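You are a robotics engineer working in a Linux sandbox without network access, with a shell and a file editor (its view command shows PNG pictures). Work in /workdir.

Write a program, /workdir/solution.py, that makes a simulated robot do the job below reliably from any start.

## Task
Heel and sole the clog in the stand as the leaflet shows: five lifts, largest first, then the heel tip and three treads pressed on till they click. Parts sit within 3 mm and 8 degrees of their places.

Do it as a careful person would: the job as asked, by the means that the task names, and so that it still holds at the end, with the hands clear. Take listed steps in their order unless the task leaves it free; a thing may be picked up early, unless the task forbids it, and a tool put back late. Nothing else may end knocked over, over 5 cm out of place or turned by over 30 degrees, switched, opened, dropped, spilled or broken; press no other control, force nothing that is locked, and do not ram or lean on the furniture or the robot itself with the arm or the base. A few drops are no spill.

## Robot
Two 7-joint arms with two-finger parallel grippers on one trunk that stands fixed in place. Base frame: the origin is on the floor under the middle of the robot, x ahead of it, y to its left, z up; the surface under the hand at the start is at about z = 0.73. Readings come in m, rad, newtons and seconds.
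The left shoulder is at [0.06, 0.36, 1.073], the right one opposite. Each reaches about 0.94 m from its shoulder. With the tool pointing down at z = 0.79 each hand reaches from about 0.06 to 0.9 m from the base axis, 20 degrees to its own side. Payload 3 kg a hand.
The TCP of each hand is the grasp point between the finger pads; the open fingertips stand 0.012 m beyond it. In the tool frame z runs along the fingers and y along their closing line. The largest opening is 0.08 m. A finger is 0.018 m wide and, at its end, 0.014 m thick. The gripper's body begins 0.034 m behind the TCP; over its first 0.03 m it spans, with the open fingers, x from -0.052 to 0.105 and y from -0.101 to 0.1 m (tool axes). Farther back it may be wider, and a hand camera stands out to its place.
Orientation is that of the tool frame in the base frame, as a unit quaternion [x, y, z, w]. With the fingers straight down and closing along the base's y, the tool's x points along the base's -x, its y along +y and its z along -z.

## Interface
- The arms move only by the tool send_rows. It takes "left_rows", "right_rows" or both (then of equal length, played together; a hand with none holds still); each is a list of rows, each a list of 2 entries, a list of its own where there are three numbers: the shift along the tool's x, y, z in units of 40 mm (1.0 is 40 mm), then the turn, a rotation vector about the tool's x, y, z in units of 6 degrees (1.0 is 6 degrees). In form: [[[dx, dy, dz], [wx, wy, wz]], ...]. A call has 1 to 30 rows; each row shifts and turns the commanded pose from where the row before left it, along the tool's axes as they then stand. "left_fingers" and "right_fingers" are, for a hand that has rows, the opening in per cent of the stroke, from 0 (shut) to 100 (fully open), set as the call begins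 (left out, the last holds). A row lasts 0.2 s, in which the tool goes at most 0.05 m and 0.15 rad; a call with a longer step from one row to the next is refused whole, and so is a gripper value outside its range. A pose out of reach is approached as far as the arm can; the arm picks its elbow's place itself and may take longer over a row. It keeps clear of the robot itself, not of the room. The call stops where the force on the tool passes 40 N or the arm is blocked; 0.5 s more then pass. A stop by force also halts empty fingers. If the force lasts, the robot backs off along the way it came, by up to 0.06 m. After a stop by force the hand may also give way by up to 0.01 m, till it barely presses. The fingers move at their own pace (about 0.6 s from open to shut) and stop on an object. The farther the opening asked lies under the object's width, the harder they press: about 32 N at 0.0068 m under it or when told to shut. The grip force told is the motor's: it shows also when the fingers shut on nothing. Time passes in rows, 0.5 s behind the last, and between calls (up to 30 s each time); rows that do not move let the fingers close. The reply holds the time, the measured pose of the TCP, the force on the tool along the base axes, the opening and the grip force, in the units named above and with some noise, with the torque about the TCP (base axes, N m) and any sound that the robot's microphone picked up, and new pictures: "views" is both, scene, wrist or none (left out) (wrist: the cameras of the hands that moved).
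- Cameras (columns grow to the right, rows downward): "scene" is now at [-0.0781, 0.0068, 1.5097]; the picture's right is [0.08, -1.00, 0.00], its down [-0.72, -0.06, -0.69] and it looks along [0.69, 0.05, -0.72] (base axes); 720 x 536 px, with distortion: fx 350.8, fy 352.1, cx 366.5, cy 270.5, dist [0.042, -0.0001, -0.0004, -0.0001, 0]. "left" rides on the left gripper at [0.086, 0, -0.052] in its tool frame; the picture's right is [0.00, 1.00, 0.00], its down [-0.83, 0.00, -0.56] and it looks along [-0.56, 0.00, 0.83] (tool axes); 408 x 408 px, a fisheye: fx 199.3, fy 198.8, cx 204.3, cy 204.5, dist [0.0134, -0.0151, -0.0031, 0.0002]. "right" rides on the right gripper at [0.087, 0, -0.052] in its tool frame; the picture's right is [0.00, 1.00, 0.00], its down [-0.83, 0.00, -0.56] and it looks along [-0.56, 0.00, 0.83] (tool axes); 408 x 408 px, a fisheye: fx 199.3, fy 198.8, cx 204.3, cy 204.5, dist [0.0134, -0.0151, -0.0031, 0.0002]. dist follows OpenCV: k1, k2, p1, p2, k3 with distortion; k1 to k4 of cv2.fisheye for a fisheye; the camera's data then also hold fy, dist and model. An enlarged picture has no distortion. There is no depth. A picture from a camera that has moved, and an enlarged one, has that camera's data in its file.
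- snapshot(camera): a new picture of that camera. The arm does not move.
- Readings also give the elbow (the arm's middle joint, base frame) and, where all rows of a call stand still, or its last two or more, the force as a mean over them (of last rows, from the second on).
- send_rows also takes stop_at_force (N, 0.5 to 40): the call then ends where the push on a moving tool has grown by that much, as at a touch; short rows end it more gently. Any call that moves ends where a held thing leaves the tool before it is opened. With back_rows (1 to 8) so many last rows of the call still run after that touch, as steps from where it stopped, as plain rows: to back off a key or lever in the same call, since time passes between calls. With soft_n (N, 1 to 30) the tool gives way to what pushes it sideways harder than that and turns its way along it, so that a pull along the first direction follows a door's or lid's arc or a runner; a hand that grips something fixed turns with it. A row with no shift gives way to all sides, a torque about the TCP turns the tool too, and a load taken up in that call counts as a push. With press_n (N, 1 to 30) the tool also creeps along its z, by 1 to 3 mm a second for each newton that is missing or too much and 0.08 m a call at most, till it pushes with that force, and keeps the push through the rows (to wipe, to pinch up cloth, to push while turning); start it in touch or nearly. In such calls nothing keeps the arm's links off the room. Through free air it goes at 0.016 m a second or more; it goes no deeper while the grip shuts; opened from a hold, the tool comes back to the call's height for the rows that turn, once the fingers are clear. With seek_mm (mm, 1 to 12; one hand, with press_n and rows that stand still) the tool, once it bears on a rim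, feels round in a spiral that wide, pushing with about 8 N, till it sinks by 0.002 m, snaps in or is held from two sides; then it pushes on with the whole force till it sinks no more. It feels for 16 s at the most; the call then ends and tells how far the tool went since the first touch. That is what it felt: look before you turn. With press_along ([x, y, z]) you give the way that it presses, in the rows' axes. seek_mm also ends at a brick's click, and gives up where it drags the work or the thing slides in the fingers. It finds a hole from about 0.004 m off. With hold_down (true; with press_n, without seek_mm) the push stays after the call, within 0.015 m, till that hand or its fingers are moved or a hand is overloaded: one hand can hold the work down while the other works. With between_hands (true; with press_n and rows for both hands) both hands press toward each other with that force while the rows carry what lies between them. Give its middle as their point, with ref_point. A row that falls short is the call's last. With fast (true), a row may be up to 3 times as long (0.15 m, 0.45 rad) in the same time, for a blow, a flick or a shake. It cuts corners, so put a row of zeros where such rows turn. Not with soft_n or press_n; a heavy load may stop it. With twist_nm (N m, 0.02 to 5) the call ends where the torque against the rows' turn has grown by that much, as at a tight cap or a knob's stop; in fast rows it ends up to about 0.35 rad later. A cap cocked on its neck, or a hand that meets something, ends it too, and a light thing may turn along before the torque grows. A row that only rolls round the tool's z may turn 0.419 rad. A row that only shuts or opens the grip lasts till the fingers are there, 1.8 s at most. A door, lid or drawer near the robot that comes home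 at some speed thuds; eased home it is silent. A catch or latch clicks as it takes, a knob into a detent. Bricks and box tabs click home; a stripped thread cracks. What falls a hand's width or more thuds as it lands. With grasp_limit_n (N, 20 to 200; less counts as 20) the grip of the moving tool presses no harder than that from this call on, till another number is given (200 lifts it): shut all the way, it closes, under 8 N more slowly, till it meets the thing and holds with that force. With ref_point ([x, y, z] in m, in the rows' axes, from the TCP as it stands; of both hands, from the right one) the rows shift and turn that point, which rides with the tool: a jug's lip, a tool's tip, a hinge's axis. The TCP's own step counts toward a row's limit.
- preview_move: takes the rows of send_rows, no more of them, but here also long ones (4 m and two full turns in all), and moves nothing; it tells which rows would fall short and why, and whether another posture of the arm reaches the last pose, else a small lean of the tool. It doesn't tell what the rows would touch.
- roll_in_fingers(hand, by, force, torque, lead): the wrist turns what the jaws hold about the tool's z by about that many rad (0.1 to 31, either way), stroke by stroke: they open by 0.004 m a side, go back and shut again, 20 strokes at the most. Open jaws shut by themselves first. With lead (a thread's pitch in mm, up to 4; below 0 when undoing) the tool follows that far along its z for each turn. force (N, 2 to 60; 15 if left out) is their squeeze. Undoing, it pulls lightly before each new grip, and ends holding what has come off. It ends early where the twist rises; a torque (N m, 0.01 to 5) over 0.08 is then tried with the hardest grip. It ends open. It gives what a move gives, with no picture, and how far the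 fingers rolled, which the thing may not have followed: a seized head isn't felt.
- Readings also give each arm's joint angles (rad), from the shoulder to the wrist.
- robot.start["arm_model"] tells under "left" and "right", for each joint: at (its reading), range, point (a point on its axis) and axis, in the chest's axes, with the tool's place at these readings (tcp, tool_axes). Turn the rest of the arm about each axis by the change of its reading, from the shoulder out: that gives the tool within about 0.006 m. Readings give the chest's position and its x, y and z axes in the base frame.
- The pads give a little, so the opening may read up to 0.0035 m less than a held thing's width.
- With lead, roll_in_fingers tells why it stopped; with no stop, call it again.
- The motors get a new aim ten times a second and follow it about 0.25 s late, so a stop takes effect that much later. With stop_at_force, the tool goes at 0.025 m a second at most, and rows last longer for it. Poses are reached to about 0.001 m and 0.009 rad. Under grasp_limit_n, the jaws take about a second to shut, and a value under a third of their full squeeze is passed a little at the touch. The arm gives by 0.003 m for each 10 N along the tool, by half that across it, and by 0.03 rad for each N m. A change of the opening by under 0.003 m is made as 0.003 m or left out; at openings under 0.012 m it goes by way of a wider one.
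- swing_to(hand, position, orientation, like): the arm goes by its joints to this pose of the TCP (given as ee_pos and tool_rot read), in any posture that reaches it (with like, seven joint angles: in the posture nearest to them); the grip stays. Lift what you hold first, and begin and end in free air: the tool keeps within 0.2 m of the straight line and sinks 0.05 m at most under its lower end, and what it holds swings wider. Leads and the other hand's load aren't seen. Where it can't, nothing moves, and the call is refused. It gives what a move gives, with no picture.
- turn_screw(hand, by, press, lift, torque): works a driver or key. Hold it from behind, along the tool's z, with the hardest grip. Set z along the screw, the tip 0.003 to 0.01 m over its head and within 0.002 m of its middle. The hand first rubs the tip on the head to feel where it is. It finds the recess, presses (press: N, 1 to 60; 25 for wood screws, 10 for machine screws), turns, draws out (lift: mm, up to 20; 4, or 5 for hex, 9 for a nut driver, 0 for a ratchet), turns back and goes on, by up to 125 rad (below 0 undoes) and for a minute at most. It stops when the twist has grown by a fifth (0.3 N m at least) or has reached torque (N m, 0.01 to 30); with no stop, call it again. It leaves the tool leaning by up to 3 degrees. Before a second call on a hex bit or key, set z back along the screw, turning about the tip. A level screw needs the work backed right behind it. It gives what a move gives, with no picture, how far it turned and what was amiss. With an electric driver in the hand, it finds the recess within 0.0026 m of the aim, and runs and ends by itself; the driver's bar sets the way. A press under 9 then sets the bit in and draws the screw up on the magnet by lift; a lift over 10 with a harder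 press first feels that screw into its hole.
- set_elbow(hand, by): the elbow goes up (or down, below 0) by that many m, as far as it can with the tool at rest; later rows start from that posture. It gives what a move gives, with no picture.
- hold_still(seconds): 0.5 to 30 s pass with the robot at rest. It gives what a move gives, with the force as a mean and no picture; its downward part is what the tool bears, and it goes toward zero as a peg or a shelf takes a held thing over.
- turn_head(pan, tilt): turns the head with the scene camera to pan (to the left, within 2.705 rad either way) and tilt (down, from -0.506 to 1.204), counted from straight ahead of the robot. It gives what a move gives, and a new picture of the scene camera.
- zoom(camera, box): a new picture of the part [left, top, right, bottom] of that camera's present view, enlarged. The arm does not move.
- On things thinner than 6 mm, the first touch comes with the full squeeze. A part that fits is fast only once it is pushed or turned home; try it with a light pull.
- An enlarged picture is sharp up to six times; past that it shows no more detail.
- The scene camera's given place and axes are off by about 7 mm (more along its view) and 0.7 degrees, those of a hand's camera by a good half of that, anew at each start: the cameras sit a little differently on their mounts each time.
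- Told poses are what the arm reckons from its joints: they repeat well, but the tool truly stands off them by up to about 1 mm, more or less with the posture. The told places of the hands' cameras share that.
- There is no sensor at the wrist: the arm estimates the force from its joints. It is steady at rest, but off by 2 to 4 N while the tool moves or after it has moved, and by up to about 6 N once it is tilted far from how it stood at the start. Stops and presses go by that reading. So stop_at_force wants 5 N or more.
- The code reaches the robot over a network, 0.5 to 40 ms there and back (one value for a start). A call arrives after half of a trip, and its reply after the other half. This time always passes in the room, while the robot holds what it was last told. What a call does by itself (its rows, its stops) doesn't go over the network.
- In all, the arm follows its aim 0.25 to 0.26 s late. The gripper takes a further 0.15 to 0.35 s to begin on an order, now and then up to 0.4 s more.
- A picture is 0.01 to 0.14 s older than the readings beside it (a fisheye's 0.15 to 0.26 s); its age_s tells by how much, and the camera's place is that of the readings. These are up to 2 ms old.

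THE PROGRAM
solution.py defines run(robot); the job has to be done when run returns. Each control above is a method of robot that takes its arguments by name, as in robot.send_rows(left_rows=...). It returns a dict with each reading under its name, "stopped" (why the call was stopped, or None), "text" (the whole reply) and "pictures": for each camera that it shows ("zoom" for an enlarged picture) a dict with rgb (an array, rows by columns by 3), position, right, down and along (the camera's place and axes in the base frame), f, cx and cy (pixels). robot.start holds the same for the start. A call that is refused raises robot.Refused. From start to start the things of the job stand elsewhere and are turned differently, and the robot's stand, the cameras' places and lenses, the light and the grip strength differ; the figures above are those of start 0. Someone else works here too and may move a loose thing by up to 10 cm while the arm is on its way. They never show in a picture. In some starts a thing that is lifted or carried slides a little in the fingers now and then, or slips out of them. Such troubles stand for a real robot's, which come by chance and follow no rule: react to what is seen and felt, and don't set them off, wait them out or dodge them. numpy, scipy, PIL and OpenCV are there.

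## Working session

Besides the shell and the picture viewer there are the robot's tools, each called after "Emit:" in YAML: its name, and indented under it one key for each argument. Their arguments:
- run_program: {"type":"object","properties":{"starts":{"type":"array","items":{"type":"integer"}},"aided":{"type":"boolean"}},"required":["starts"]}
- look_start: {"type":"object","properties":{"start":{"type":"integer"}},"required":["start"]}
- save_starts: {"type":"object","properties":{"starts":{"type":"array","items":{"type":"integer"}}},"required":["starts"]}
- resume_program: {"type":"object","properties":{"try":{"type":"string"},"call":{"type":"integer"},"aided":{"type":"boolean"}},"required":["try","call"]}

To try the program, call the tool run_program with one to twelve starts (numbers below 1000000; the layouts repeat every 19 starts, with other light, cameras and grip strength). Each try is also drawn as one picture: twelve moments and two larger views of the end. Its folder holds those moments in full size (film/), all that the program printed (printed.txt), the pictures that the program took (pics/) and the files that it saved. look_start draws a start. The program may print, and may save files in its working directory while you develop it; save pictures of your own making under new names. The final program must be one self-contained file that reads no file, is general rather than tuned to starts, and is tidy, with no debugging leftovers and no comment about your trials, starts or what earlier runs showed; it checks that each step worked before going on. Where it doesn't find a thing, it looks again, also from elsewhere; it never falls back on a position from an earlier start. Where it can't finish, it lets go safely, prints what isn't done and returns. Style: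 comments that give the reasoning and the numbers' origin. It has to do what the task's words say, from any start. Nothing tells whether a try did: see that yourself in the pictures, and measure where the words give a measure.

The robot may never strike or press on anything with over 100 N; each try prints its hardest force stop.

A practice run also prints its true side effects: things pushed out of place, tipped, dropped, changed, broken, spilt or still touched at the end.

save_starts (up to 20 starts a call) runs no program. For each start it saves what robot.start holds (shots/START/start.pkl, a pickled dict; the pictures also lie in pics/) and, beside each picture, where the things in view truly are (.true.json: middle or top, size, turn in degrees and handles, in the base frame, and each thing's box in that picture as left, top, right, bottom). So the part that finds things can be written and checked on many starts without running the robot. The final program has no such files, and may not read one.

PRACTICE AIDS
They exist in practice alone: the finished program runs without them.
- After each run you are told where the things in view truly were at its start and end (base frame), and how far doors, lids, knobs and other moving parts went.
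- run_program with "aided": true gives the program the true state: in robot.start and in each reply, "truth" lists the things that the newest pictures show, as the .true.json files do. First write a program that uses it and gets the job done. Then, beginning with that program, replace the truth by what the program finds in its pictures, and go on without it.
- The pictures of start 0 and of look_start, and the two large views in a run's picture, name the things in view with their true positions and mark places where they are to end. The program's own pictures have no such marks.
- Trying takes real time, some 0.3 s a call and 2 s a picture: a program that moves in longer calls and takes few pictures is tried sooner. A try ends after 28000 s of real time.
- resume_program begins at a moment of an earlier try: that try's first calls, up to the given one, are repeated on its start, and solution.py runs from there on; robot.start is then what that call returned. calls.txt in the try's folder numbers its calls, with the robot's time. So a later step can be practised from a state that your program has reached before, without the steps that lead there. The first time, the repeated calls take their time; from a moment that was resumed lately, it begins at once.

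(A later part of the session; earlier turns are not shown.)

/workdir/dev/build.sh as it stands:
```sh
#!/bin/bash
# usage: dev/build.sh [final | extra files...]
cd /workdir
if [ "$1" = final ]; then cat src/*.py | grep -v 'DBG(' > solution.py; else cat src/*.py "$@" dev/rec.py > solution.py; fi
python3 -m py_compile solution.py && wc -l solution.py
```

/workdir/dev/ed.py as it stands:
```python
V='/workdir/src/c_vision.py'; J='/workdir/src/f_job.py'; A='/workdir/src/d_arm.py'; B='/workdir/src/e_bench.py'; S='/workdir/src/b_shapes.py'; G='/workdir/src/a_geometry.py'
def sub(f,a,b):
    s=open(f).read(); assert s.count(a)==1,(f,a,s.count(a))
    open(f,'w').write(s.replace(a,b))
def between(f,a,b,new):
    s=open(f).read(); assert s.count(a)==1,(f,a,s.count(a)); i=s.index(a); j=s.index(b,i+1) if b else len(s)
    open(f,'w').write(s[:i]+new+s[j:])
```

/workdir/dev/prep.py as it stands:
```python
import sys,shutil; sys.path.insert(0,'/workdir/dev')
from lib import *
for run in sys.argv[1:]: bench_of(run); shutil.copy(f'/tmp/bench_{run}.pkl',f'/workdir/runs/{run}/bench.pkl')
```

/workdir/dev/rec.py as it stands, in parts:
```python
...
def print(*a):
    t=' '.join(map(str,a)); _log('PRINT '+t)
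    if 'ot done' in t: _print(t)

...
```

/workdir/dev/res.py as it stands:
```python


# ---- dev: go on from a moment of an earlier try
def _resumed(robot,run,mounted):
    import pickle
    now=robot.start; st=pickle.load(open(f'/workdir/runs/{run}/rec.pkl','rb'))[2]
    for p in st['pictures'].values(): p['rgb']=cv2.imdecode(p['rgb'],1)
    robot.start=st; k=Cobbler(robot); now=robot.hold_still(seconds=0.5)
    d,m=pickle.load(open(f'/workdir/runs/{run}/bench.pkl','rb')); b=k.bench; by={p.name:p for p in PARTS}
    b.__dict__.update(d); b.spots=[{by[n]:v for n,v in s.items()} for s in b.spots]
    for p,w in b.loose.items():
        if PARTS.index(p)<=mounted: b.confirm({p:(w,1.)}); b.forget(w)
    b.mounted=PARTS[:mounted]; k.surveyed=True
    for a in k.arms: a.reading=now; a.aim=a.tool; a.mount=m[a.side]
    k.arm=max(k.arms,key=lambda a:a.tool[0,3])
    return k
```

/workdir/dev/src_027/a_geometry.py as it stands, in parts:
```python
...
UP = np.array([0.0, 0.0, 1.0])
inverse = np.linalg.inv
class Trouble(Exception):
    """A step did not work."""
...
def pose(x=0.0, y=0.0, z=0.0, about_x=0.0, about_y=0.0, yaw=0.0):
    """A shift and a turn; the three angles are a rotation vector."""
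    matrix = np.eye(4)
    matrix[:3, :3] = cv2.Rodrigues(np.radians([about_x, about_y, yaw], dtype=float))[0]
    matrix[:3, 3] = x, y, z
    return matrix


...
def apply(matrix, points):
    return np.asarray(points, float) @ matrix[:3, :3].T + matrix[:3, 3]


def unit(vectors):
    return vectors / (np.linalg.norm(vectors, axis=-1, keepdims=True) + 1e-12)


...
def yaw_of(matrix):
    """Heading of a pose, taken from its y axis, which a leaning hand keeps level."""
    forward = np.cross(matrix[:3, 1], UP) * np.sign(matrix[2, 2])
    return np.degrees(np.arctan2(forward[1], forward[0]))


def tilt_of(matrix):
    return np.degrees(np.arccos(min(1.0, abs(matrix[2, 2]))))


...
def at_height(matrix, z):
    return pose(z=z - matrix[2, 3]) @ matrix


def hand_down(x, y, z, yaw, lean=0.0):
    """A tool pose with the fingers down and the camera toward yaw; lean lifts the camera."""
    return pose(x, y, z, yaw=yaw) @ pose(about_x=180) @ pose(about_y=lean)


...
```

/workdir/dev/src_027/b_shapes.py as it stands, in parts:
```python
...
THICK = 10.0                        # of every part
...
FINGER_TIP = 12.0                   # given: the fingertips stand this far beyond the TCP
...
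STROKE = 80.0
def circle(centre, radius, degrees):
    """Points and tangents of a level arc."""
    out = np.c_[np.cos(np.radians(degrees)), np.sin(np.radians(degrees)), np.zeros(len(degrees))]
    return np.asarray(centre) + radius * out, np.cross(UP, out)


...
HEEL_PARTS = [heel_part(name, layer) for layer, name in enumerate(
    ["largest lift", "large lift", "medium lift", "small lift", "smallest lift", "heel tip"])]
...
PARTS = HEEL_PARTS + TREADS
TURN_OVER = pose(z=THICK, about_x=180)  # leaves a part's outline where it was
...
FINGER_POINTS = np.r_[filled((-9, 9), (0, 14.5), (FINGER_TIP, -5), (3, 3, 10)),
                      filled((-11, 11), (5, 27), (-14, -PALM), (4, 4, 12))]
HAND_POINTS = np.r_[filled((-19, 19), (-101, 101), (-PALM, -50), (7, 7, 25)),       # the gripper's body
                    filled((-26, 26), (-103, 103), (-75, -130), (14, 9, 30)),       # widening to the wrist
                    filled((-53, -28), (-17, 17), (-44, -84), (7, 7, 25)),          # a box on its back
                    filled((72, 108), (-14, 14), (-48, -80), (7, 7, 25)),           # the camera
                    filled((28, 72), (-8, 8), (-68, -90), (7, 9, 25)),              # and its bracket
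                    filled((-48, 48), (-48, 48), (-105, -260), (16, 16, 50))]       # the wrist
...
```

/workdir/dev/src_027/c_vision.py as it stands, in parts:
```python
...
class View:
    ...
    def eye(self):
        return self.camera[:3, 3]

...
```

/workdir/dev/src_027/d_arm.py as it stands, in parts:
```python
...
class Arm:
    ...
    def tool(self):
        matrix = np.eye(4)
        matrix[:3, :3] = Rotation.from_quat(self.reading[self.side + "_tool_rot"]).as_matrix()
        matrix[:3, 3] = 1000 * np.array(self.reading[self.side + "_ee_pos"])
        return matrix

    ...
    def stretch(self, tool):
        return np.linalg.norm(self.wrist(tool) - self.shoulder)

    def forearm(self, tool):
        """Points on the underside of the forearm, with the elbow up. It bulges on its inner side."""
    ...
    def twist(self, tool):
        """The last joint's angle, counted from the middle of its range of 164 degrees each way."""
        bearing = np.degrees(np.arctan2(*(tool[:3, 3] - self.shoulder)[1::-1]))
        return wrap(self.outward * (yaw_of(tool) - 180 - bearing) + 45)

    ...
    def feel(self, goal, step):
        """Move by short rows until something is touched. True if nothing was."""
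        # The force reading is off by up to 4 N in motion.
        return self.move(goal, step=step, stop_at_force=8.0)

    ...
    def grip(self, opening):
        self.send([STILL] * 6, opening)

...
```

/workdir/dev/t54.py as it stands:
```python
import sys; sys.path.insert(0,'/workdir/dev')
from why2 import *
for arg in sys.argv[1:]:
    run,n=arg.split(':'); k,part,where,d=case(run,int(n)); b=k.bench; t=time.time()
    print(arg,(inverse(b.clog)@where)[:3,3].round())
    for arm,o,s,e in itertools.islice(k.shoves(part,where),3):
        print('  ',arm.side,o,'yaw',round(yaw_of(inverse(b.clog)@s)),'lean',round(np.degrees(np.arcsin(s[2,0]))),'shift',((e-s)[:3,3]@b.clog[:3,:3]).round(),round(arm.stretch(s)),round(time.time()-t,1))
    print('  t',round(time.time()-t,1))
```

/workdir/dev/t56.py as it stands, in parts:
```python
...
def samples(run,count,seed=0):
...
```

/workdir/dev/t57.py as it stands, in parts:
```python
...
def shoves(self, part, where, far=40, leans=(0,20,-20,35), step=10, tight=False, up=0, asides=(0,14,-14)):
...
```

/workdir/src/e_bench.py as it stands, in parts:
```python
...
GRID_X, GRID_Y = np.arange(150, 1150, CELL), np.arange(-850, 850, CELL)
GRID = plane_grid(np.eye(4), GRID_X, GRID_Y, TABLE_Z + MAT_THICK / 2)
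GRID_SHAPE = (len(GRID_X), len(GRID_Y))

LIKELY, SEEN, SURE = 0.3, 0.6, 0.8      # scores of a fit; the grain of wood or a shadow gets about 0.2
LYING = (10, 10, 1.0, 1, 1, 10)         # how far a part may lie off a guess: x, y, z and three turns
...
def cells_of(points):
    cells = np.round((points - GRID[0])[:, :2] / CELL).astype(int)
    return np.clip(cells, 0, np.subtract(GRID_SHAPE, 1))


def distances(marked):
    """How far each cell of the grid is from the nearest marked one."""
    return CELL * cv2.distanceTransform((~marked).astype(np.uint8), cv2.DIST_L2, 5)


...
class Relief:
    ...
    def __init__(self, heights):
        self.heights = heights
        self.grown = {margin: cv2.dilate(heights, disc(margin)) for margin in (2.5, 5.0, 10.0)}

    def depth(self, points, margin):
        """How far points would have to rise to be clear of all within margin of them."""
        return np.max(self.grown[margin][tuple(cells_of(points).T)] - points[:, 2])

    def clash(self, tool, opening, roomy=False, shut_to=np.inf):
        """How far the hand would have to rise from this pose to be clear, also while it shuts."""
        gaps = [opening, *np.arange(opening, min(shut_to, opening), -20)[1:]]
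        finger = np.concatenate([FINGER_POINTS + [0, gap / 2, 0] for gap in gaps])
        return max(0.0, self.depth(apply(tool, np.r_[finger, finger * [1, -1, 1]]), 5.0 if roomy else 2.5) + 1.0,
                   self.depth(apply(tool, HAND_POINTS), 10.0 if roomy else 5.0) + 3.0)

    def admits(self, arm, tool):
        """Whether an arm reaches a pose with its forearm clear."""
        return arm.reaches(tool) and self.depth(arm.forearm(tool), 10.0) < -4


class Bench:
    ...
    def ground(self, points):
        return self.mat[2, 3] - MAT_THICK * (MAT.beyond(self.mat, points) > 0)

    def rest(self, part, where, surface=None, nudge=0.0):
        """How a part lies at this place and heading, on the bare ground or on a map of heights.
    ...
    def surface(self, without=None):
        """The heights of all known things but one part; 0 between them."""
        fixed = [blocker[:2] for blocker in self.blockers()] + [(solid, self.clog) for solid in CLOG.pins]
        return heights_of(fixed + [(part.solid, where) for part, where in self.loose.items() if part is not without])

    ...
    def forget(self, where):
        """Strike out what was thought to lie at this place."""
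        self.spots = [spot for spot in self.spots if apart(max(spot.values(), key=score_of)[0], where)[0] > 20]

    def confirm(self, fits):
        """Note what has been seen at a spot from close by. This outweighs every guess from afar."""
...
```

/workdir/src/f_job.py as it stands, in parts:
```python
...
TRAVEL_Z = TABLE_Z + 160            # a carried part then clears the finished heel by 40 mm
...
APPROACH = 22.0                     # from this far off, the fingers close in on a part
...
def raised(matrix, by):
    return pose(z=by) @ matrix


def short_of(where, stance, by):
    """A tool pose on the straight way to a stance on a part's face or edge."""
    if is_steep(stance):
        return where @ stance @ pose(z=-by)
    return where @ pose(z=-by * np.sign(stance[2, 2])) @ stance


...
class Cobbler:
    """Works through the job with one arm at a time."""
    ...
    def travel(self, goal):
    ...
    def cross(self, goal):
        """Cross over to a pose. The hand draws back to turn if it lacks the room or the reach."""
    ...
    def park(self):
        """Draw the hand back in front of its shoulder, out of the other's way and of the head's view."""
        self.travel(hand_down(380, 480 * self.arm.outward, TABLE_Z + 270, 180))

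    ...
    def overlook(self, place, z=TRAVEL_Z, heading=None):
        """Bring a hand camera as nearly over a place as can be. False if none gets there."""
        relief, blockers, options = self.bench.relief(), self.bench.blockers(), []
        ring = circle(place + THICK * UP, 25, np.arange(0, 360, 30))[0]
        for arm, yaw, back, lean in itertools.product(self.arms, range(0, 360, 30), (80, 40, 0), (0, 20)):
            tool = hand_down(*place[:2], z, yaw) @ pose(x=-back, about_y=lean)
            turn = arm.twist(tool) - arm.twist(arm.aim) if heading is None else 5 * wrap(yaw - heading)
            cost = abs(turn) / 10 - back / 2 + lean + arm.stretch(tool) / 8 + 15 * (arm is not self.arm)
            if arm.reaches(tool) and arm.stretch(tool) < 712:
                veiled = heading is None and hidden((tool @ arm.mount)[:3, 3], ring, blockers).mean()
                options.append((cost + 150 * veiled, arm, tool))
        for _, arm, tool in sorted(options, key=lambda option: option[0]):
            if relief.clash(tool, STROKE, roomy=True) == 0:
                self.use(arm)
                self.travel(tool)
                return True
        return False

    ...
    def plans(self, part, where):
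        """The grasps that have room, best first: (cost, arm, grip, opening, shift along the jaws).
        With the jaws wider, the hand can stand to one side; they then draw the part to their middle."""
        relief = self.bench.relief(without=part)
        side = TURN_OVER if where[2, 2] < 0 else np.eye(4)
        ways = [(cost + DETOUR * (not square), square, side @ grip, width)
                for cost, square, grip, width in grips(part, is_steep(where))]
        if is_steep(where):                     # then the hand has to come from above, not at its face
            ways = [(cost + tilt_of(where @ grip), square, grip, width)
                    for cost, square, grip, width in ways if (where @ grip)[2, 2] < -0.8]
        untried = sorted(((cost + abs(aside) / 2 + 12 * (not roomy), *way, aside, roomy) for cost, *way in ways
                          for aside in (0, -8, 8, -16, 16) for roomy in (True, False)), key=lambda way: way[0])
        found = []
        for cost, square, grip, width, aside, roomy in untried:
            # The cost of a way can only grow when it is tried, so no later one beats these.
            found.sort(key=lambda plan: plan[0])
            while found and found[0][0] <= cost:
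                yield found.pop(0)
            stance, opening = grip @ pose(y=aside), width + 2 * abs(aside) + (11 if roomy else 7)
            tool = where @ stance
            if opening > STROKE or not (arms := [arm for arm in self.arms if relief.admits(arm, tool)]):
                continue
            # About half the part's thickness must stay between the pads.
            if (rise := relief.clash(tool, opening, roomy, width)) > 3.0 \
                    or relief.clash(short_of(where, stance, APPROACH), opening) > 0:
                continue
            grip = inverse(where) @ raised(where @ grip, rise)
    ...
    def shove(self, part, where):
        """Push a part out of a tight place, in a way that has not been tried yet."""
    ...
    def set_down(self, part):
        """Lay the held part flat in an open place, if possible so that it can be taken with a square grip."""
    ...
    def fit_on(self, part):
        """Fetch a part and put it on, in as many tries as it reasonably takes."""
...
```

```bash
cd /workdir; export OMP_NUM_THREADS=1; python3 - <<'E'
import sys; sys.path.insert(0,'dev')
from ed import *
between(J,'    def shoves(self','    def shove(self','''    def shoves(self, part, where):
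        """Ways to push a part toward the open with a fingertip: (arm, opening, start, end)."""
        relief, corners = self.bench.relief(without=part), apply(where, part.solid.corners)
        target = apply(where, part.centroid + THICK / 2 * UP)
        target[2] = max(target[2], corners[:, 2].max() - 10)
        room = distances(relief.heights > self.bench.mat[2, 3] + 30)
        ways = [way for way in circle((0, 0, 0), 1, np.arange(0, 360, 15))[0]
                if any(relief.depth(corners + far * way, 2.5) < 3 for far in (20, 30))]
        ways.sort(key=lambda way: -room[tuple(cells_of(corners + 30 * way).T)].min())
        # With the jaws open, one finger does it and the hand stands well to one side.
        for far, aside, way, lean, side, yaw in itertools.product(
                (40, 27), (0, 14, -14), ways, (0, 20, -20, 35), (0, 1, -1), range(0, 360, 10)):
            opening, back = STROKE * abs(side), np.max((target - corners) @ way) + 20 - 5 * abs(side)
            start = hand_down(*target + aside * np.cross(UP, way) - back * way, yaw, lean) \\
                @ pose(9 * np.sign(lean), side * (opening / 2 + 7), -FINGER_TIP)
            stroke = [pose(*share * far * way) @ start for share in (0, 1, 0.33, 0.67)]
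            # A fingertip that leads with its raised edge would ride up on the part.
            if lean * (way @ start[:3, 0]) < 12 and all(relief.clash(tool, opening) == 0 for tool in stroke):
                yield from ((arm, opening, *stroke[:2]) for arm in self.arms
                            if all(relief.admits(arm, tool) for tool in stroke))

''')
E
python3 dev/t54.py 027_start61:590 027_start65:484 027_start59:799 027_start59:417; for s in 61 65; do grep -n "GIVEN\| seat \|LOST\|Not done" runs/027_start$s/log.txt | cut -c1-90; done; python3 dev/prep.py 027_start59 027_start61 027_start65
```

```text
027_start61:590 [78. 76. 10.]
   right 80.0 yaw 70 lean -20 shift [40.  0.  0.] 666 0.5
   left 80.0 yaw 70 lean -20 shift [27.  0.  0.] 703 2.1
   right 80.0 yaw 70 lean -20 shift [27.  0.  0.] 666 2.1
  t 2.1
027_start65:484 [153.  54.  14.]
  t 3.4
027_start59:799 [-46. -41.  24.]
   left 0.0 yaw 80 lean 0 shift [ 39. -10.   0.] 566 1.7
   right 0.0 yaw 80 lean 0 shift [ 39. -10.   0.] 527 1.7
   left 80.0 yaw 80 lean 0 shift [ 39. -10.   0.] 591 1.7
  t 1.7
027_start59:417 [-47.  11.  59.]
   left 0.0 yaw -180 lean 20 shift [-10.  39.   0.] 660 0.0
   right 80.0 yaw -140 lean 35 shift [-10.  39.   0.] 608 0.1
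   left 0.0 yaw 170 lean 20 shift [-7. 26.  0.] 650 0.4
  t 0.4
20:[75] seat largest lift (([ 0.92,  0.04,  0.95, -0.31,  0.62, -0.53]), 0.86)
32:[101] seat large lift (([ 0.71,  0.58,  0.1 , -0.16, -0.34,  0.09]), 0.91)
40:[118] LOST  [586.  37. 889.]
60:[176] seat medium lift (([ 0.01, -0.49,  0.25, -0.03, -0.06, -0.13]), 0.91)
79:[218] seat small lift (([ 0.68,  0.68,  0.28, -0.04, -0.19,  0.27]), 0.93)
87:[234] LOST  [554.  33. 891.]
99:[275] seat smallest lift (([ 0.46, -0.69,  0.21, -0.15,  0.06,  0.32]), 0.92)
107:[291] LOST  [564.   5. 890.]
144:[383] seat heel tip (([-0.23,  0.44,  1.25, -1.05,  0.89, -0.13]), 0.94)
152:[399] LOST  [594.  51. 890.]
214:[560] seat toe plate (([ 0.74,  0.51, -0.91, -0.42, -0.23, -0.02]), 0.96)
222:[578] LOST  [628. -86. 890.]
275:PRINT ball tread GIVEN UP it could not be put on
283:[761] LOST  [623. -78. 890.]
304:[816] seat front tread (([-0.49,  0.44, -0.29, -0.02, -0.22,  0.16]), 0.77)
305:PRINT Not done: ball tread
12:[54] seat largest lift (([ 0.12, -0.16,  0.77, -0.11,  0.31, -0.18]), 0.84)
24:[80] seat large lift (([-0.74,  0.23,  0.5 ,  0.07, -0.17,  0.16]), 0.92)
32:[97] LOST  [574. 128. 890.]
46:[137] seat medium lift (([ 0.13,  0.26,  0.18,  0.14, -0.03, -0.15]), 0.94)
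65:[181] seat small lift (([-0.11, -0.6 ,  0.4 , -0.13, -0.14,  0.15]), 0.84)
73:[199] LOST  [577. 119. 889.]
95:[263] seat smallest lift (([ 1.06,  0.34, -0.17,  0.12, -0.25,  0.17]), 0.94)
103:[279] LOST  [552. 129. 890.]
116:[317] seat heel tip (([-0.09,  0.61,  1.  , -0.01,  0.02,  0.34]), 0.97)
125:[334] LOST  [ 561. -286.  889.]
134:[360] LOST  [575. -24. 889.]
135:[363] seat toe plate (([ 0.12, -0.16,  0.28, -0.01,  0.17,  0.17]), 0.04)
155:[418] seat toe plate (([ 0.6 ,  0.35,  0.11, -0.94,  0.48,  0.32]), 0.93)
164:[435] LOST  [630. -63. 890.]
217:PRINT ball tread GIVEN UP it could not be put on
225:[618] LOST  [587. 117. 890.]
263:[694] seat front tread (([ 0.66,  0.44, -0.26,  0.47, -0.61,  0.22]), 0.86)
264:PRINT Not done: ball tread
```

```bash
cd /workdir; export OMP_NUM_THREADS=1; sed -i 's/for far in (20, 30))\]/for far in (15, 30))]/' src/f_job.py; python3 dev/t54.py 027_start65:484
cat > dev/x5.py <<'E'
def run(robot):
    me=__import__('os').getcwd()
    src,n={59:('027_start59',6),61:('027_start61',7),65:('027_start65',7)}[CASE]
    k=_resumed(robot,src,n); k.disturbed=k.arm.tool[:3,3]; k.arm.grip(60)
    try: k.fit_on(PARTS[n])
    except Trouble as t: print('GIVEN UP',t)
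    k.park()
E
echo "CASE=61" > /tmp/case.py; dev/build.sh dev/res.py dev/x5.py /tmp/case.py; sed -n '576,582p' runs/027_start61/calls.txt | cut -c1-150;  sed -n '433,439p' runs/027_start65/calls.txt | cut -c1-150
```

```text
027_start65:484 [153.  54.  14.]
   left 80.0 yaw -120 lean 0 shift [-35.  20.  -0.] 651 0.5
   right 80.0 yaw -120 lean 0 shift [-35.  20.  -0.] 491 0.5
   left 80.0 yaw 70 lean 20 shift [-35.  20.  -0.] 624 2.3
  t 2.3
2077 solution.py
576 1760.6 s send_rows
577 1763.1 s send_rows
578 1765.4 s send_rows
579 1767.5 s send_rows
580 1769.8 s send_rows
581 1769.8 s snapshot
582 1776.1 s send_rows
433 1200.5 s send_rows
434 1202.8 s send_rows
435 1205.3 s send_rows
436 1207.6 s send_rows
437 1209.9 s send_rows
438 1209.9 s snapshot
439 1216.2 s send_rows
```

Emit:
resume_program:
  try: "027_start61"
  call: 578
  aided: true

```text
start 61: the program ran to its end; ended at 2434 s after 178 calls; force stops 0; side effects: none; picture: runs/032_start61/film.png
truly, at the start (base frame, m): largest heel lift middle [0.66, 0.173, 0.741], turned -82.0 degrees; large heel lift middle [0.498, 0.291, 0.741], turned 122.0 degrees; medium heel lift middle [0.511, 0.2, 0.741], turned 67.0 degrees; small heel lift middle [0.734, 0.138, 0.741], turned 169.0 degrees; smallest heel lift middle [0.76, 0.269, 0.741], turned -3.0 degrees; black heel tip middle [0.716, -0.065, 0.741], turned -12.0 degrees; ball tread middle [0.541, -0.298, 0.741], turned 95.0 degrees; front tread middle [0.549, -0.458, 0.735], turned 62.0 degrees; toe plate middle [0.51, -0.204, 0.741], turned 117.0 degrees; unfinished wooden clog middle [0.575, -0.02, 0.792], turned -90.0 degrees; finished wooden clog middle [0.702, -0.245, 0.778], turned -90.0 degrees; iron shoe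 stand middle [0.575, -0.02, 0.774], turned -90.0 degrees; green shorts middle [0.746, 0.512, 0.763], its own corners (two of the hem, then the upper outer ends) [[0.7, 0.523, 0.731], [0.709, 0.394, 0.731], [0.814, 0.394, 0.736], [0.839, 0.543, 0.732]], the middle of its top edge [0.766, 0.437, 0.731], 18% lying open; teal work mat middle [0.63, -0.02, 0.733], turned -90.0 degrees; clog leaflet middle [0.897, -0.083, 0.863], turned -84.0 degrees
truly, at the end (base frame, m): largest heel lift middle [0.576, 0.072, 0.781], turned -87.0 degrees; large heel lift middle [0.576, 0.071, 0.791], turned -87.0 degrees; medium heel lift middle [0.576, 0.07, 0.801], turned -86.0 degrees; small heel lift middle [0.576, 0.069, 0.811], turned -87.0 degrees; smallest heel lift middle [0.411, 0.069, 0.735], turned 3.0 degrees; black heel tip middle [0.716, -0.065, 0.741], turned -12.0 degrees; ball tread middle [0.65, -0.121, 0.741], turned 73.0 degrees; front tread middle [0.549, -0.458, 0.735], turned 62.0 degrees; toe plate middle [0.595, 0.033, 0.797], turned 89.0 degrees; green shorts middle [0.746, 0.512, 0.763], its own corners (two of the hem, then the upper outer ends) [[0.7, 0.523, 0.731], [0.709, 0.394, 0.731], [0.814, 0.394, 0.736], [0.839, 0.543, 0.732]], the middle of its top edge [0.766, 0.437, 0.731], 18% lying open
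```

```bash
cd /workdir; cut -c1-230 runs/032_start61/log.txt | head -70
```

```text
[2] locate ball tread 
[13] inspect ball tread {'ball tread': (0.85), 'front tread': (0.62)}
      truth [654. -98. 741.] rel [78. 79.  5.] tilt 180
[13] shove ball tread ('right', 80.0, -30, 20, ([675., -16., 755.]), ([  0., -40.,   0.]))
[19] shoved ball tread (([-0.8,  0.1,  0. ]), [0.2, 0.0, -0.3])
PRINT ball tread: there was no room for the hand round it; trying again
[21] locate ball tread 
[32] inspect ball tread {'ball tread': (0.69), 'front tread': (0.54)}
      truth [ 650. -121.  741.] rel [101.  75.   5.] tilt 180
PRINT ball tread: there was no room for the hand round it; trying again
[33] locate ball tread 
[44] inspect ball tread {'ball tread': (0.66), 'front tread': (0.49)}
      truth [ 650. -121.  741.] rel [101.  75.   5.] tilt 180
PRINT ball tread: there was no room for the hand round it; trying again
[45] locate ball tread 
[56] inspect ball tread {'ball tread': (0.68), 'front tread': (0.31)}
      truth [ 650. -121.  741.] rel [101.  75.   5.] tilt 180
PRINT ball tread: there was no room for the hand round it; trying again
[57] locate ball tread 
[68] inspect ball tread {'ball tread': (0.68), 'front tread': (0.32)}
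      truth [ 650. -121.  741.] rel [101.  75.   5.] tilt 180
PRINT ball tread: there was no room for the hand round it; trying again
[69] locate ball tread 
[80] inspect ball tread {'ball tread': (0.7), 'front tread': (0.52)}
      truth [ 650. -121.  741.] rel [101.  75.   5.] tilt 180
PRINT ball tread: there was no room for the hand round it; trying again
[81] locate ball tread 
[92] inspect ball tread {'ball tread': (0.73), 'front tread': (0.54)}
      truth [ 650. -121.  741.] rel [101.  75.   5.] tilt 180
PRINT ball tread: there was no room for the hand round it; trying again
[93] locate ball tread 
[104] inspect ball tread {'ball tread': (0.71), 'front tread': (0.32)}
      truth [ 650. -121.  741.] rel [101.  75.   5.] tilt 180
PRINT ball tread: there was no room for the hand round it; trying again
[105] locate ball tread 
[116] inspect ball tread {'ball tread': (0.64), 'front tread': (0.49)}
      truth [ 650. -121.  741.] rel [101.  75.   5.] tilt 180
PRINT ball tread: there was no room for the hand round it; trying again
[117] locate ball tread 
[128] inspect ball tread {'ball tread': (0.73), 'front tread': (0.36)}
      truth [ 650. -121.  741.] rel [101.  75.   5.] tilt 180
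PRINT ball tread: there was no room for the hand round it; trying again
[129] locate ball tread 
[140] inspect ball tread {'ball tread': (0.68), 'front tread': (0.52)}
      truth [ 650. -121.  741.] rel [101.  75.   5.] tilt 180
PRINT ball tread: there was no room for the hand round it; trying again
[141] locate ball tread 
[152] inspect ball tread {'ball tread': (0.73), 'front tread': (0.36)}
      truth [ 650. -121.  741.] rel [101.  75.   5.] tilt 180
PRINT ball tread: there was no room for the hand round it; trying again
[153] locate ball tread 
[164] inspect ball tread {'ball tread': (0.72), 'front tread': (0.34)}
      truth [ 650. -121.  741.] rel [101.  75.   5.] tilt 180
PRINT ball tread: there was no room for the hand round it; trying again
[165] locate ball tread 
[176] inspect ball tread {'ball tread': (0.66), 'front tread': (0.49)}
      truth [ 650. -121.  741.] rel [101.  75.   5.] tilt 180
PRINT ball tread: there was no room for the hand round it; trying again
PRINT GIVEN UP it could not be put on
```

```bash
cd /workdir; export OMP_NUM_THREADS=1; grep -n "roomy" src/*.py; python3 - <<'E'
import sys; sys.path.insert(0,'dev')
from ed import *
between(B,'    def clash(self','    def admits','''    def clash(self, tool, opening, margin=CLOSE, shut_to=np.inf):
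        """How far the hand would have to rise from this pose to be clear, also while it shuts."""
        gaps = [opening, *np.arange(opening, min(shut_to, opening), -20)[1:]]
        finger = np.concatenate([FINGER_POINTS + [0, gap / 2, 0] for gap in gaps])
        return max(0.0, self.depth(apply(tool, np.r_[finger, finger * [1, -1, 1]]), max(TIGHT, margin / 2)) + 1.0,
                   self.depth(apply(tool, HAND_POINTS), margin) + 3.0)

''')
sub(B,'for margin in (2.5, 5.0, 10.0)}','for margin in (ROOMY, CLOSE, TIGHT)}')
sub(B,'self.depth(arm.forearm(tool), 10.0)','self.depth(arm.forearm(tool), ROOMY)')
sub(B,'''GRID_SHAPE = (len(GRID_X), len(GRID_Y))
''','''GRID_SHAPE = (len(GRID_X), len(GRID_Y))
ROOMY, CLOSE, TIGHT = 10.0, 5.0, 2.5    # margins round the hand; things are placed to about 2 mm
''')
sub(J,'relief.clash(tool, STROKE, roomy=True)','relief.clash(tool, STROKE, ROOMY)')
sub(J,'''        untried = sorted(((cost + abs(aside) / 2 + 12 * (not roomy), *way, aside, roomy) for cost, *way in ways
                          for aside in (0, -8, 8, -16, 16) for roomy in (True, False)), key=lambda way: way[0])
''','''        untried = sorted(((cost + abs(aside) / 2 + extra, *way, aside, margin) for cost, *way in ways
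                          for aside in (0, -8, 8, -16, 16) for margin, extra in ((ROOMY, 0), (CLOSE, 12), (TIGHT, 70))),
                         key=lambda way: way[0])
''')
sub(J,'for cost, square, grip, width, aside, roomy in untried','for cost, square, grip, width, aside, margin in untried')
sub(J,'(11 if roomy else 7)','(11 if margin == ROOMY else 7)')
sub(J,'''relief.clash(tool, opening, roomy, width)) > 3.0 \\
                    or relief.clash(short_of(where, stance, APPROACH), opening) > 0:''','''relief.clash(tool, opening, margin, width)) > 3.0 \\
                    or relief.clash(short_of(where, stance, APPROACH), opening, min(margin, CLOSE)) > 0:''')
between(J,'        room = distances(relief.heights','        # With the jaws open, one','''        room = distances(relief.heights > self.bench.mat[2, 3] + 30)

        def gain(way):
            return np.diff(room[tuple(cells_of(np.array([target, target + 30 * way])).T)])[0]

        ways = [way for way in sorted(circle((0, 0, 0), 1, np.arange(0, 360, 15))[0], key=gain, reverse=True)
                if gain(way) > 0 and any(relief.depth(corners + far * way, TIGHT) < 3 for far in (15, 30))]
''')
sub(J,'all(relief.clash(tool, opening) == 0 for tool in stroke)','all(relief.clash(tool, opening, TIGHT) == 0 for tool in stroke)')
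E
python3 dev/t54.py 027_start61:590 027_start65:484 027_start59:799 027_start59:417
cat > dev/t58.py <<'E'
import sys; sys.path.insert(0,'/workdir/dev')
from t56 import *
tot=np.zeros(4,int)
for run,seed in zip(sys.argv[1::2],sys.argv[2::2]):
    for j,(k,part,where) in enumerate(samples(run,100,int(seed))):
        b=k.bench; rel=inverse(b.clog)@where; path=[]; ok=False
        for it in range(4):
            p=next(k.plans(part,where),None)
            if p: ok=True; break
            s=next(k.shoves(part,where),None)
            if not s: break
            d=(s[3]-s[2])[:3,3]; d=d-10*unit(d); path.append((d@b.clog[:3,:3]).round()[:2].tolist())
            b.forget(where); flip=where[2,2]<0; w=pose(*d)@(where@TURN_OVER if flip else where)
            where=b.rest(part,w,np.maximum(b.ground(GRID).reshape(GRID_SHAPE),np.minimum(b.surface(),b.mat[2,3]+10)))@(TURN_OVER if flip else np.eye(4)); b.confirm({part:(where,1.)})
        tot+=[1,ok and not path,ok and bool(path),not ok]
        if path or not ok: print(run,j,part.name,rel[:3,3].round(),round(yaw_of(rel)),round(tilt_of(rel)),path,'ok' if ok else 'STUCK',flush=True)
print(tot)
E
(python3 dev/t58.py 025_start39 1 > /tmp/o1 2>&1 &  python3 dev/t58.py 025_start44 2 > /tmp/o2 2>&1; wait); cat /tmp/o1 /tmp/o2
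```

```text
src/e_bench.py:96:    def clash(self, tool, opening, roomy=False, shut_to=np.inf):
src/e_bench.py:100:        return max(0.0, self.depth(apply(tool, np.r_[finger, finger * [1, -1, 1]]), 5.0 if roomy else 2.5) + 1.0,
src/e_bench.py:101:                   self.depth(apply(tool, HAND_POINTS), 10.0 if roomy else 5.0) + 3.0)
src/f_job.py:151:            if relief.clash(tool, STROKE, roomy=True) == 0:
src/f_job.py:307:        untried = sorted(((cost + abs(aside) / 2 + 12 * (not roomy), *way, aside, roomy) for cost, *way in ways
src/f_job.py:308:                          for aside in (0, -8, 8, -16, 16) for roomy in (True, False)), key=lambda way: way[0])
src/f_job.py:310:        for cost, square, grip, width, aside, roomy in untried:
src/f_job.py:315:            stance, opening = grip @ pose(y=aside), width + 2 * abs(aside) + (11 if roomy else 7)
src/f_job.py:320:            if (rise := relief.clash(tool, opening, roomy, width)) > 3.0 \
027_start61:590 [78. 76. 10.]
   right 80.0 yaw 70 lean -20 shift [-39.  10.  -0.] 631 0.3
   right 80.0 yaw 70 lean -20 shift [-26.   7.  -0.] 631 1.3
  t 2.0
027_start65:484 [153.  54.  14.]
  t 2.8
027_start59:799 [-46. -41.  24.]
   left 0.0 yaw 80 lean 0 shift [ 39. -10.   0.] 566 2.0
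   right 0.0 yaw 80 lean 0 shift [ 39. -10.   0.] 527 2.1
   left 80.0 yaw 70 lean 0 shift [ 39. -10.   0.] 584 2.1
  t 2.1
027_start59:417 [-47.  11.  59.]
   left 0.0 yaw -180 lean 20 shift [-10.  39.   0.] 660 0.0
   right 80.0 yaw -140 lean 35 shift [-10.  39.   0.] 608 0.1
   left 0.0 yaw 170 lean 20 shift [-7. 26.  0.] 650 0.5
  t 0.5
025_start39 17 medium lift [104.  73.  -0.] -87 0 [] STUCK
025_start39 74 medium lift [88. 83. -0.] -38 0 [] STUCK
025_start39 87 largest lift [72. 91.  6.] 140 11 [[-29.0, 8.0]] ok
025_start39 90 heel tip [46. 63. -0.] 51 0 [[-16.0, 4.0]] ok
[100  96   2   2]
025_start44 27 toe plate [ 87. 102.   0.] 97 0 [[9.0, -15.0]] STUCK
025_start44 62 medium lift [161.  37.   0.] 34 0 [] STUCK
025_start44 65 toe plate [123.  64.  15.] 158 16 [[17.0, 0.0]] ok
025_start44 91 large lift [164.   9.   0.] -83 0 [[8.0, 29.0], [26.0, -15.0]] ok
[100  96   2   2]
```

```bash
cd /workdir; export OMP_NUM_THREADS=1; sed -i 's/(40, 27), (0, 14, -14), ways, (0, 20, -20, 35), (0, 1, -1), range(0, 360, 10))/(40, 27), (0, 14, -14), ways, (0, 10, -10, 20, -20, 35), (0, 1, -1), range(0, 360, 5))/' src/f_job.py; python3 dev/t54.py 027_start65:484; (python3 dev/t58.py 025_start39 1 > /tmp/o1 2>&1 &  python3 dev/t58.py 025_start44 2 > /tmp/o2 2>&1; wait); cat /tmp/o1 /tmp/o2
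```

```text
027_start65:484 [153.  54.  14.]
   left 80.0 yaw 80 lean 10 shift [ 39. -10.   0.] 635 1.6
   right 80.0 yaw 80 lean 10 shift [ 39. -10.   0.] 545 1.6
   left 80.0 yaw 75 lean 20 shift [ 39. -10.   0.] 605 1.7
  t 1.7
025_start39 17 medium lift [104.  73.  -0.] -87 0 [[-16.0, 4.0]] STUCK
025_start39 74 medium lift [88. 83. -0.] -38 0 [] STUCK
025_start39 87 largest lift [72. 91.  6.] 140 11 [[-29.0, 8.0]] ok
025_start39 90 heel tip [46. 63. -0.] 51 0 [[-16.0, 4.0]] ok
[100  96   2   2]
025_start44 27 toe plate [ 87. 102.   0.] 97 0 [[9.0, -15.0]] STUCK
025_start44 62 medium lift [161.  37.   0.] 34 0 [[26.0, -15.0]] ok
025_start44 65 toe plate [123.  64.  15.] 158 16 [[-29.0, 8.0]] STUCK
025_start44 91 large lift [164.   9.   0.] -83 0 [[8.0, 29.0], [21.0, -21.0]] ok
[100  96   2   2]
```

```bash
cd /workdir; export OMP_NUM_THREADS=1; cat > dev/x6.py <<'E'


# ---- dev: parts are dropped into tight places
_mount=Cobbler.mount; _dropped=set()
_SPOT={'largest lift':(172,20),'medium lift':(160,30),'heel tip':(40,66),'toe plate':(5,62),'ball tread':(25,68),'front tread':(150,42)}
def _m(k,part,seek):
    b,arm=k.bench,k.arm
    if part.name in _SPOT and part.name not in _dropped:
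        _dropped.add(part.name); rel=b.relief(); opts=[]
        at=apply(b.clog,[*_SPOT[part.name],14])
        for yaw in range(0,360,10):
            t=pose(*at,yaw=yaw)@k.grip
            if rel.admits(arm,t) and arm.stretch(raised(t,140))<710: opts.append((rel.clash(t,arm.opening+8)+abs(arm.twist(t))/30,yaw,t))
        if opts:
            r,_,t=min(opts,key=lambda o:o[:2]); k.travel(at_height(t,TRAVEL_Z)); arm.feel(raised(t,r+3),6.0)
            arm.grip(arm.opening+8); raise Trouble('TEST DROP')
    return _mount(k,part,seek)
Cobbler.mount=_m
def _w(k):
    for k.arm in k.arms: k.park()
    skip=False
    for part in PARTS:
        if skip and part in HEEL_PARTS: continue
        try: k.fit_on(part)
        except Trouble as t:
            print(part.name,'GIVEN UP',t)
            if k.grip is not None: k.set_down(part)
            skip=True
    k.park()
Cobbler.work=_w
E
dev/build.sh dev/x6.py
```

```text
2088 solution.py
```

Emit:
run_program:
  starts: [67,68,69]
  aided: true

```text
start 67: the program ran to its end; ended at 4137 s after 1235 calls; force stops 0; side effects: none; picture: runs/033_start67/film.png
truly, at the start (base frame, m): largest heel lift middle [0.652, 0.237, 0.741], turned 166.0 degrees; large heel lift middle [0.587, 0.376, 0.741], turned -164.0 degrees; medium heel lift middle [0.506, 0.212, 0.741], turned -98.0 degrees; small heel lift middle [0.735, 0.252, 0.741], turned -155.0 degrees; smallest heel lift middle [0.702, 0.331, 0.741], turned 93.0 degrees; black heel tip middle [0.694, 0.02, 0.741], turned -74.0 degrees; ball tread middle [0.585, -0.284, 0.741], turned 22.0 degrees; front tread middle [0.61, -0.158, 0.741], turned 49.0 degrees; toe plate middle [0.497, -0.33, 0.74], turned 29.0 degrees; finished wooden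 clog middle [0.702, -0.195, 0.778], turned -90.0 degrees; unfinished wooden clog middle [0.575, 0.03, 0.792], turned -90.0 degrees; iron shoe stand middle [0.575, 0.03, 0.774], turned -90.0 degrees; teal work mat middle [0.63, 0.03, 0.733], turned -90.0 degrees
truly, at the end (base frame, m): largest heel lift middle [0.577, 0.119, 0.781], turned -90.0 degrees; large heel lift middle [0.576, 0.118, 0.791], turned -90.0 degrees; medium heel lift middle [0.576, 0.117, 0.801], turned -90.0 degrees; small heel lift middle [0.576, 0.116, 0.811], turned -90.0 degrees; smallest heel lift middle [0.576, 0.115, 0.821], turned -90.0 degrees; black heel tip middle [0.663, -0.057, 0.741], turned -36.0 degrees; ball tread middle [0.576, 0.001, 0.831], turned -90.0 degrees; front tread middle [0.576, -0.033, 0.831], turned -90.0 degrees; toe plate middle [0.668, -0.024, 0.747], turned 30.0 degrees; green shorts middle [0.746, 0.562, 0.763], its own corners (two of the hem, then the upper outer ends) [[0.701, 0.573, 0.731], [0.709, 0.444, 0.731], [0.814, 0.444, 0.736], [0.839, 0.593, 0.732]], the middle of its top edge [0.766, 0.487, 0.731], 18% lying open
Not done: heel tip, toe plate

start 68: the program ran to its end; ended at 2630 s after 782 calls; force stops 0; side effects: none; picture: runs/033_start68/film.png
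truly, at the start (base frame, m): largest heel lift middle [0.791, 0.028, 0.741], turned 176.0 degrees; large heel lift middle [0.589, 0.21, 0.739], turned 77.0 degrees; medium heel lift middle [0.858, 0.271, 0.741], turned -172.0 degrees; small heel lift middle [0.796, -0.065, 0.741], turned 60.0 degrees; smallest heel lift middle [0.68, 0.168, 0.741], turned 11.0 degrees; black heel tip middle [0.838, 0.19, 0.741], turned -131.0 degrees; ball tread middle [0.739, -0.4, 0.738], turned -102.0 degrees; front tread middle [0.585, -0.32, 0.739], turned 109.0 degrees; toe plate middle [0.45, -0.156, 0.735], turned 103.0 degrees; unfinished wooden clog middle [0.675, -0.02, 0.792], turned -90.0 degrees; iron shoe stand middle [0.675, -0.02, 0.774], turned -90.0 degrees; finished wooden clog middle [0.802, -0.245, 0.778], turned -90.0 degrees
truly, at the end (base frame, m): largest heel lift middle [0.675, 0.069, 0.781], turned -90.0 degrees; large heel lift middle [0.674, 0.068, 0.791], turned -90.0 degrees; medium heel lift middle [0.674, 0.067, 0.801], turned -90.0 degrees; small heel lift middle [0.674, 0.066, 0.811], turned -89.0 degrees; smallest heel lift middle [0.674, 0.065, 0.821], turned -90.0 degrees; black heel tip middle [0.675, 0.064, 0.832], turned -90.0 degrees; ball tread middle [0.741, -0.046, 0.746], turned -161.0 degrees; front tread middle [0.722, -0.178, 0.746], turned -167.0 degrees; toe plate middle [0.676, -0.117, 0.831], turned -90.0 degrees
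Not done: ball tread, front tread

start 69: the program ran to its end; ended at 1586 s after 613 calls; force stops 0; side effects: none; picture: runs/033_start69/film.png
truly, at the start (base frame, m): largest heel lift middle [0.791, 0.176, 0.741], turned -75.0 degrees; large heel lift middle [0.587, 0.289, 0.741], turned -114.0 degrees; medium heel lift middle [0.601, 0.199, 0.741], turned -65.0 degrees; small heel lift middle [0.712, 0.159, 0.741], turned 161.0 degrees; smallest heel lift middle [0.728, 0.253, 0.741], turned -179.0 degrees; black heel tip middle [0.742, -0.083, 0.741], turned 137.0 degrees; ball tread middle [0.544, -0.36, 0.74], turned -41.0 degrees; front tread middle [0.498, -0.164, 0.735], turned -132.0 degrees; toe plate middle [0.583, -0.274, 0.741], turned 67.0 degrees; finished wooden clog middle [0.752, -0.245, 0.778], turned -90.0 degrees; unfinished wooden clog middle [0.625, -0.02, 0.792], turned -90.0 degrees; iron shoe stand middle [0.625, -0.02, 0.774], turned -90.0 degrees; teal work mat middle [0.68, -0.02, 0.733], turned -90.0 degrees
truly, at the end (base frame, m): largest heel lift middle [0.626, 0.072, 0.781], turned -90.0 degrees; large heel lift middle [0.626, 0.071, 0.791], turned -90.0 degrees; medium heel lift middle [0.626, 0.069, 0.801], turned -90.0 degrees; small heel lift middle [0.626, 0.068, 0.811], turned -90.0 degrees; smallest heel lift middle [0.626, 0.067, 0.821], turned -90.0 degrees; black heel tip middle [0.626, 0.066, 0.832], turned -91.0 degrees; ball tread middle [0.626, -0.047, 0.831], turned -90.0 degrees; front tread middle [0.626, -0.081, 0.831], turned -90.0 degrees; toe plate middle [0.626, -0.115, 0.831], turned -90.0 degrees
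```

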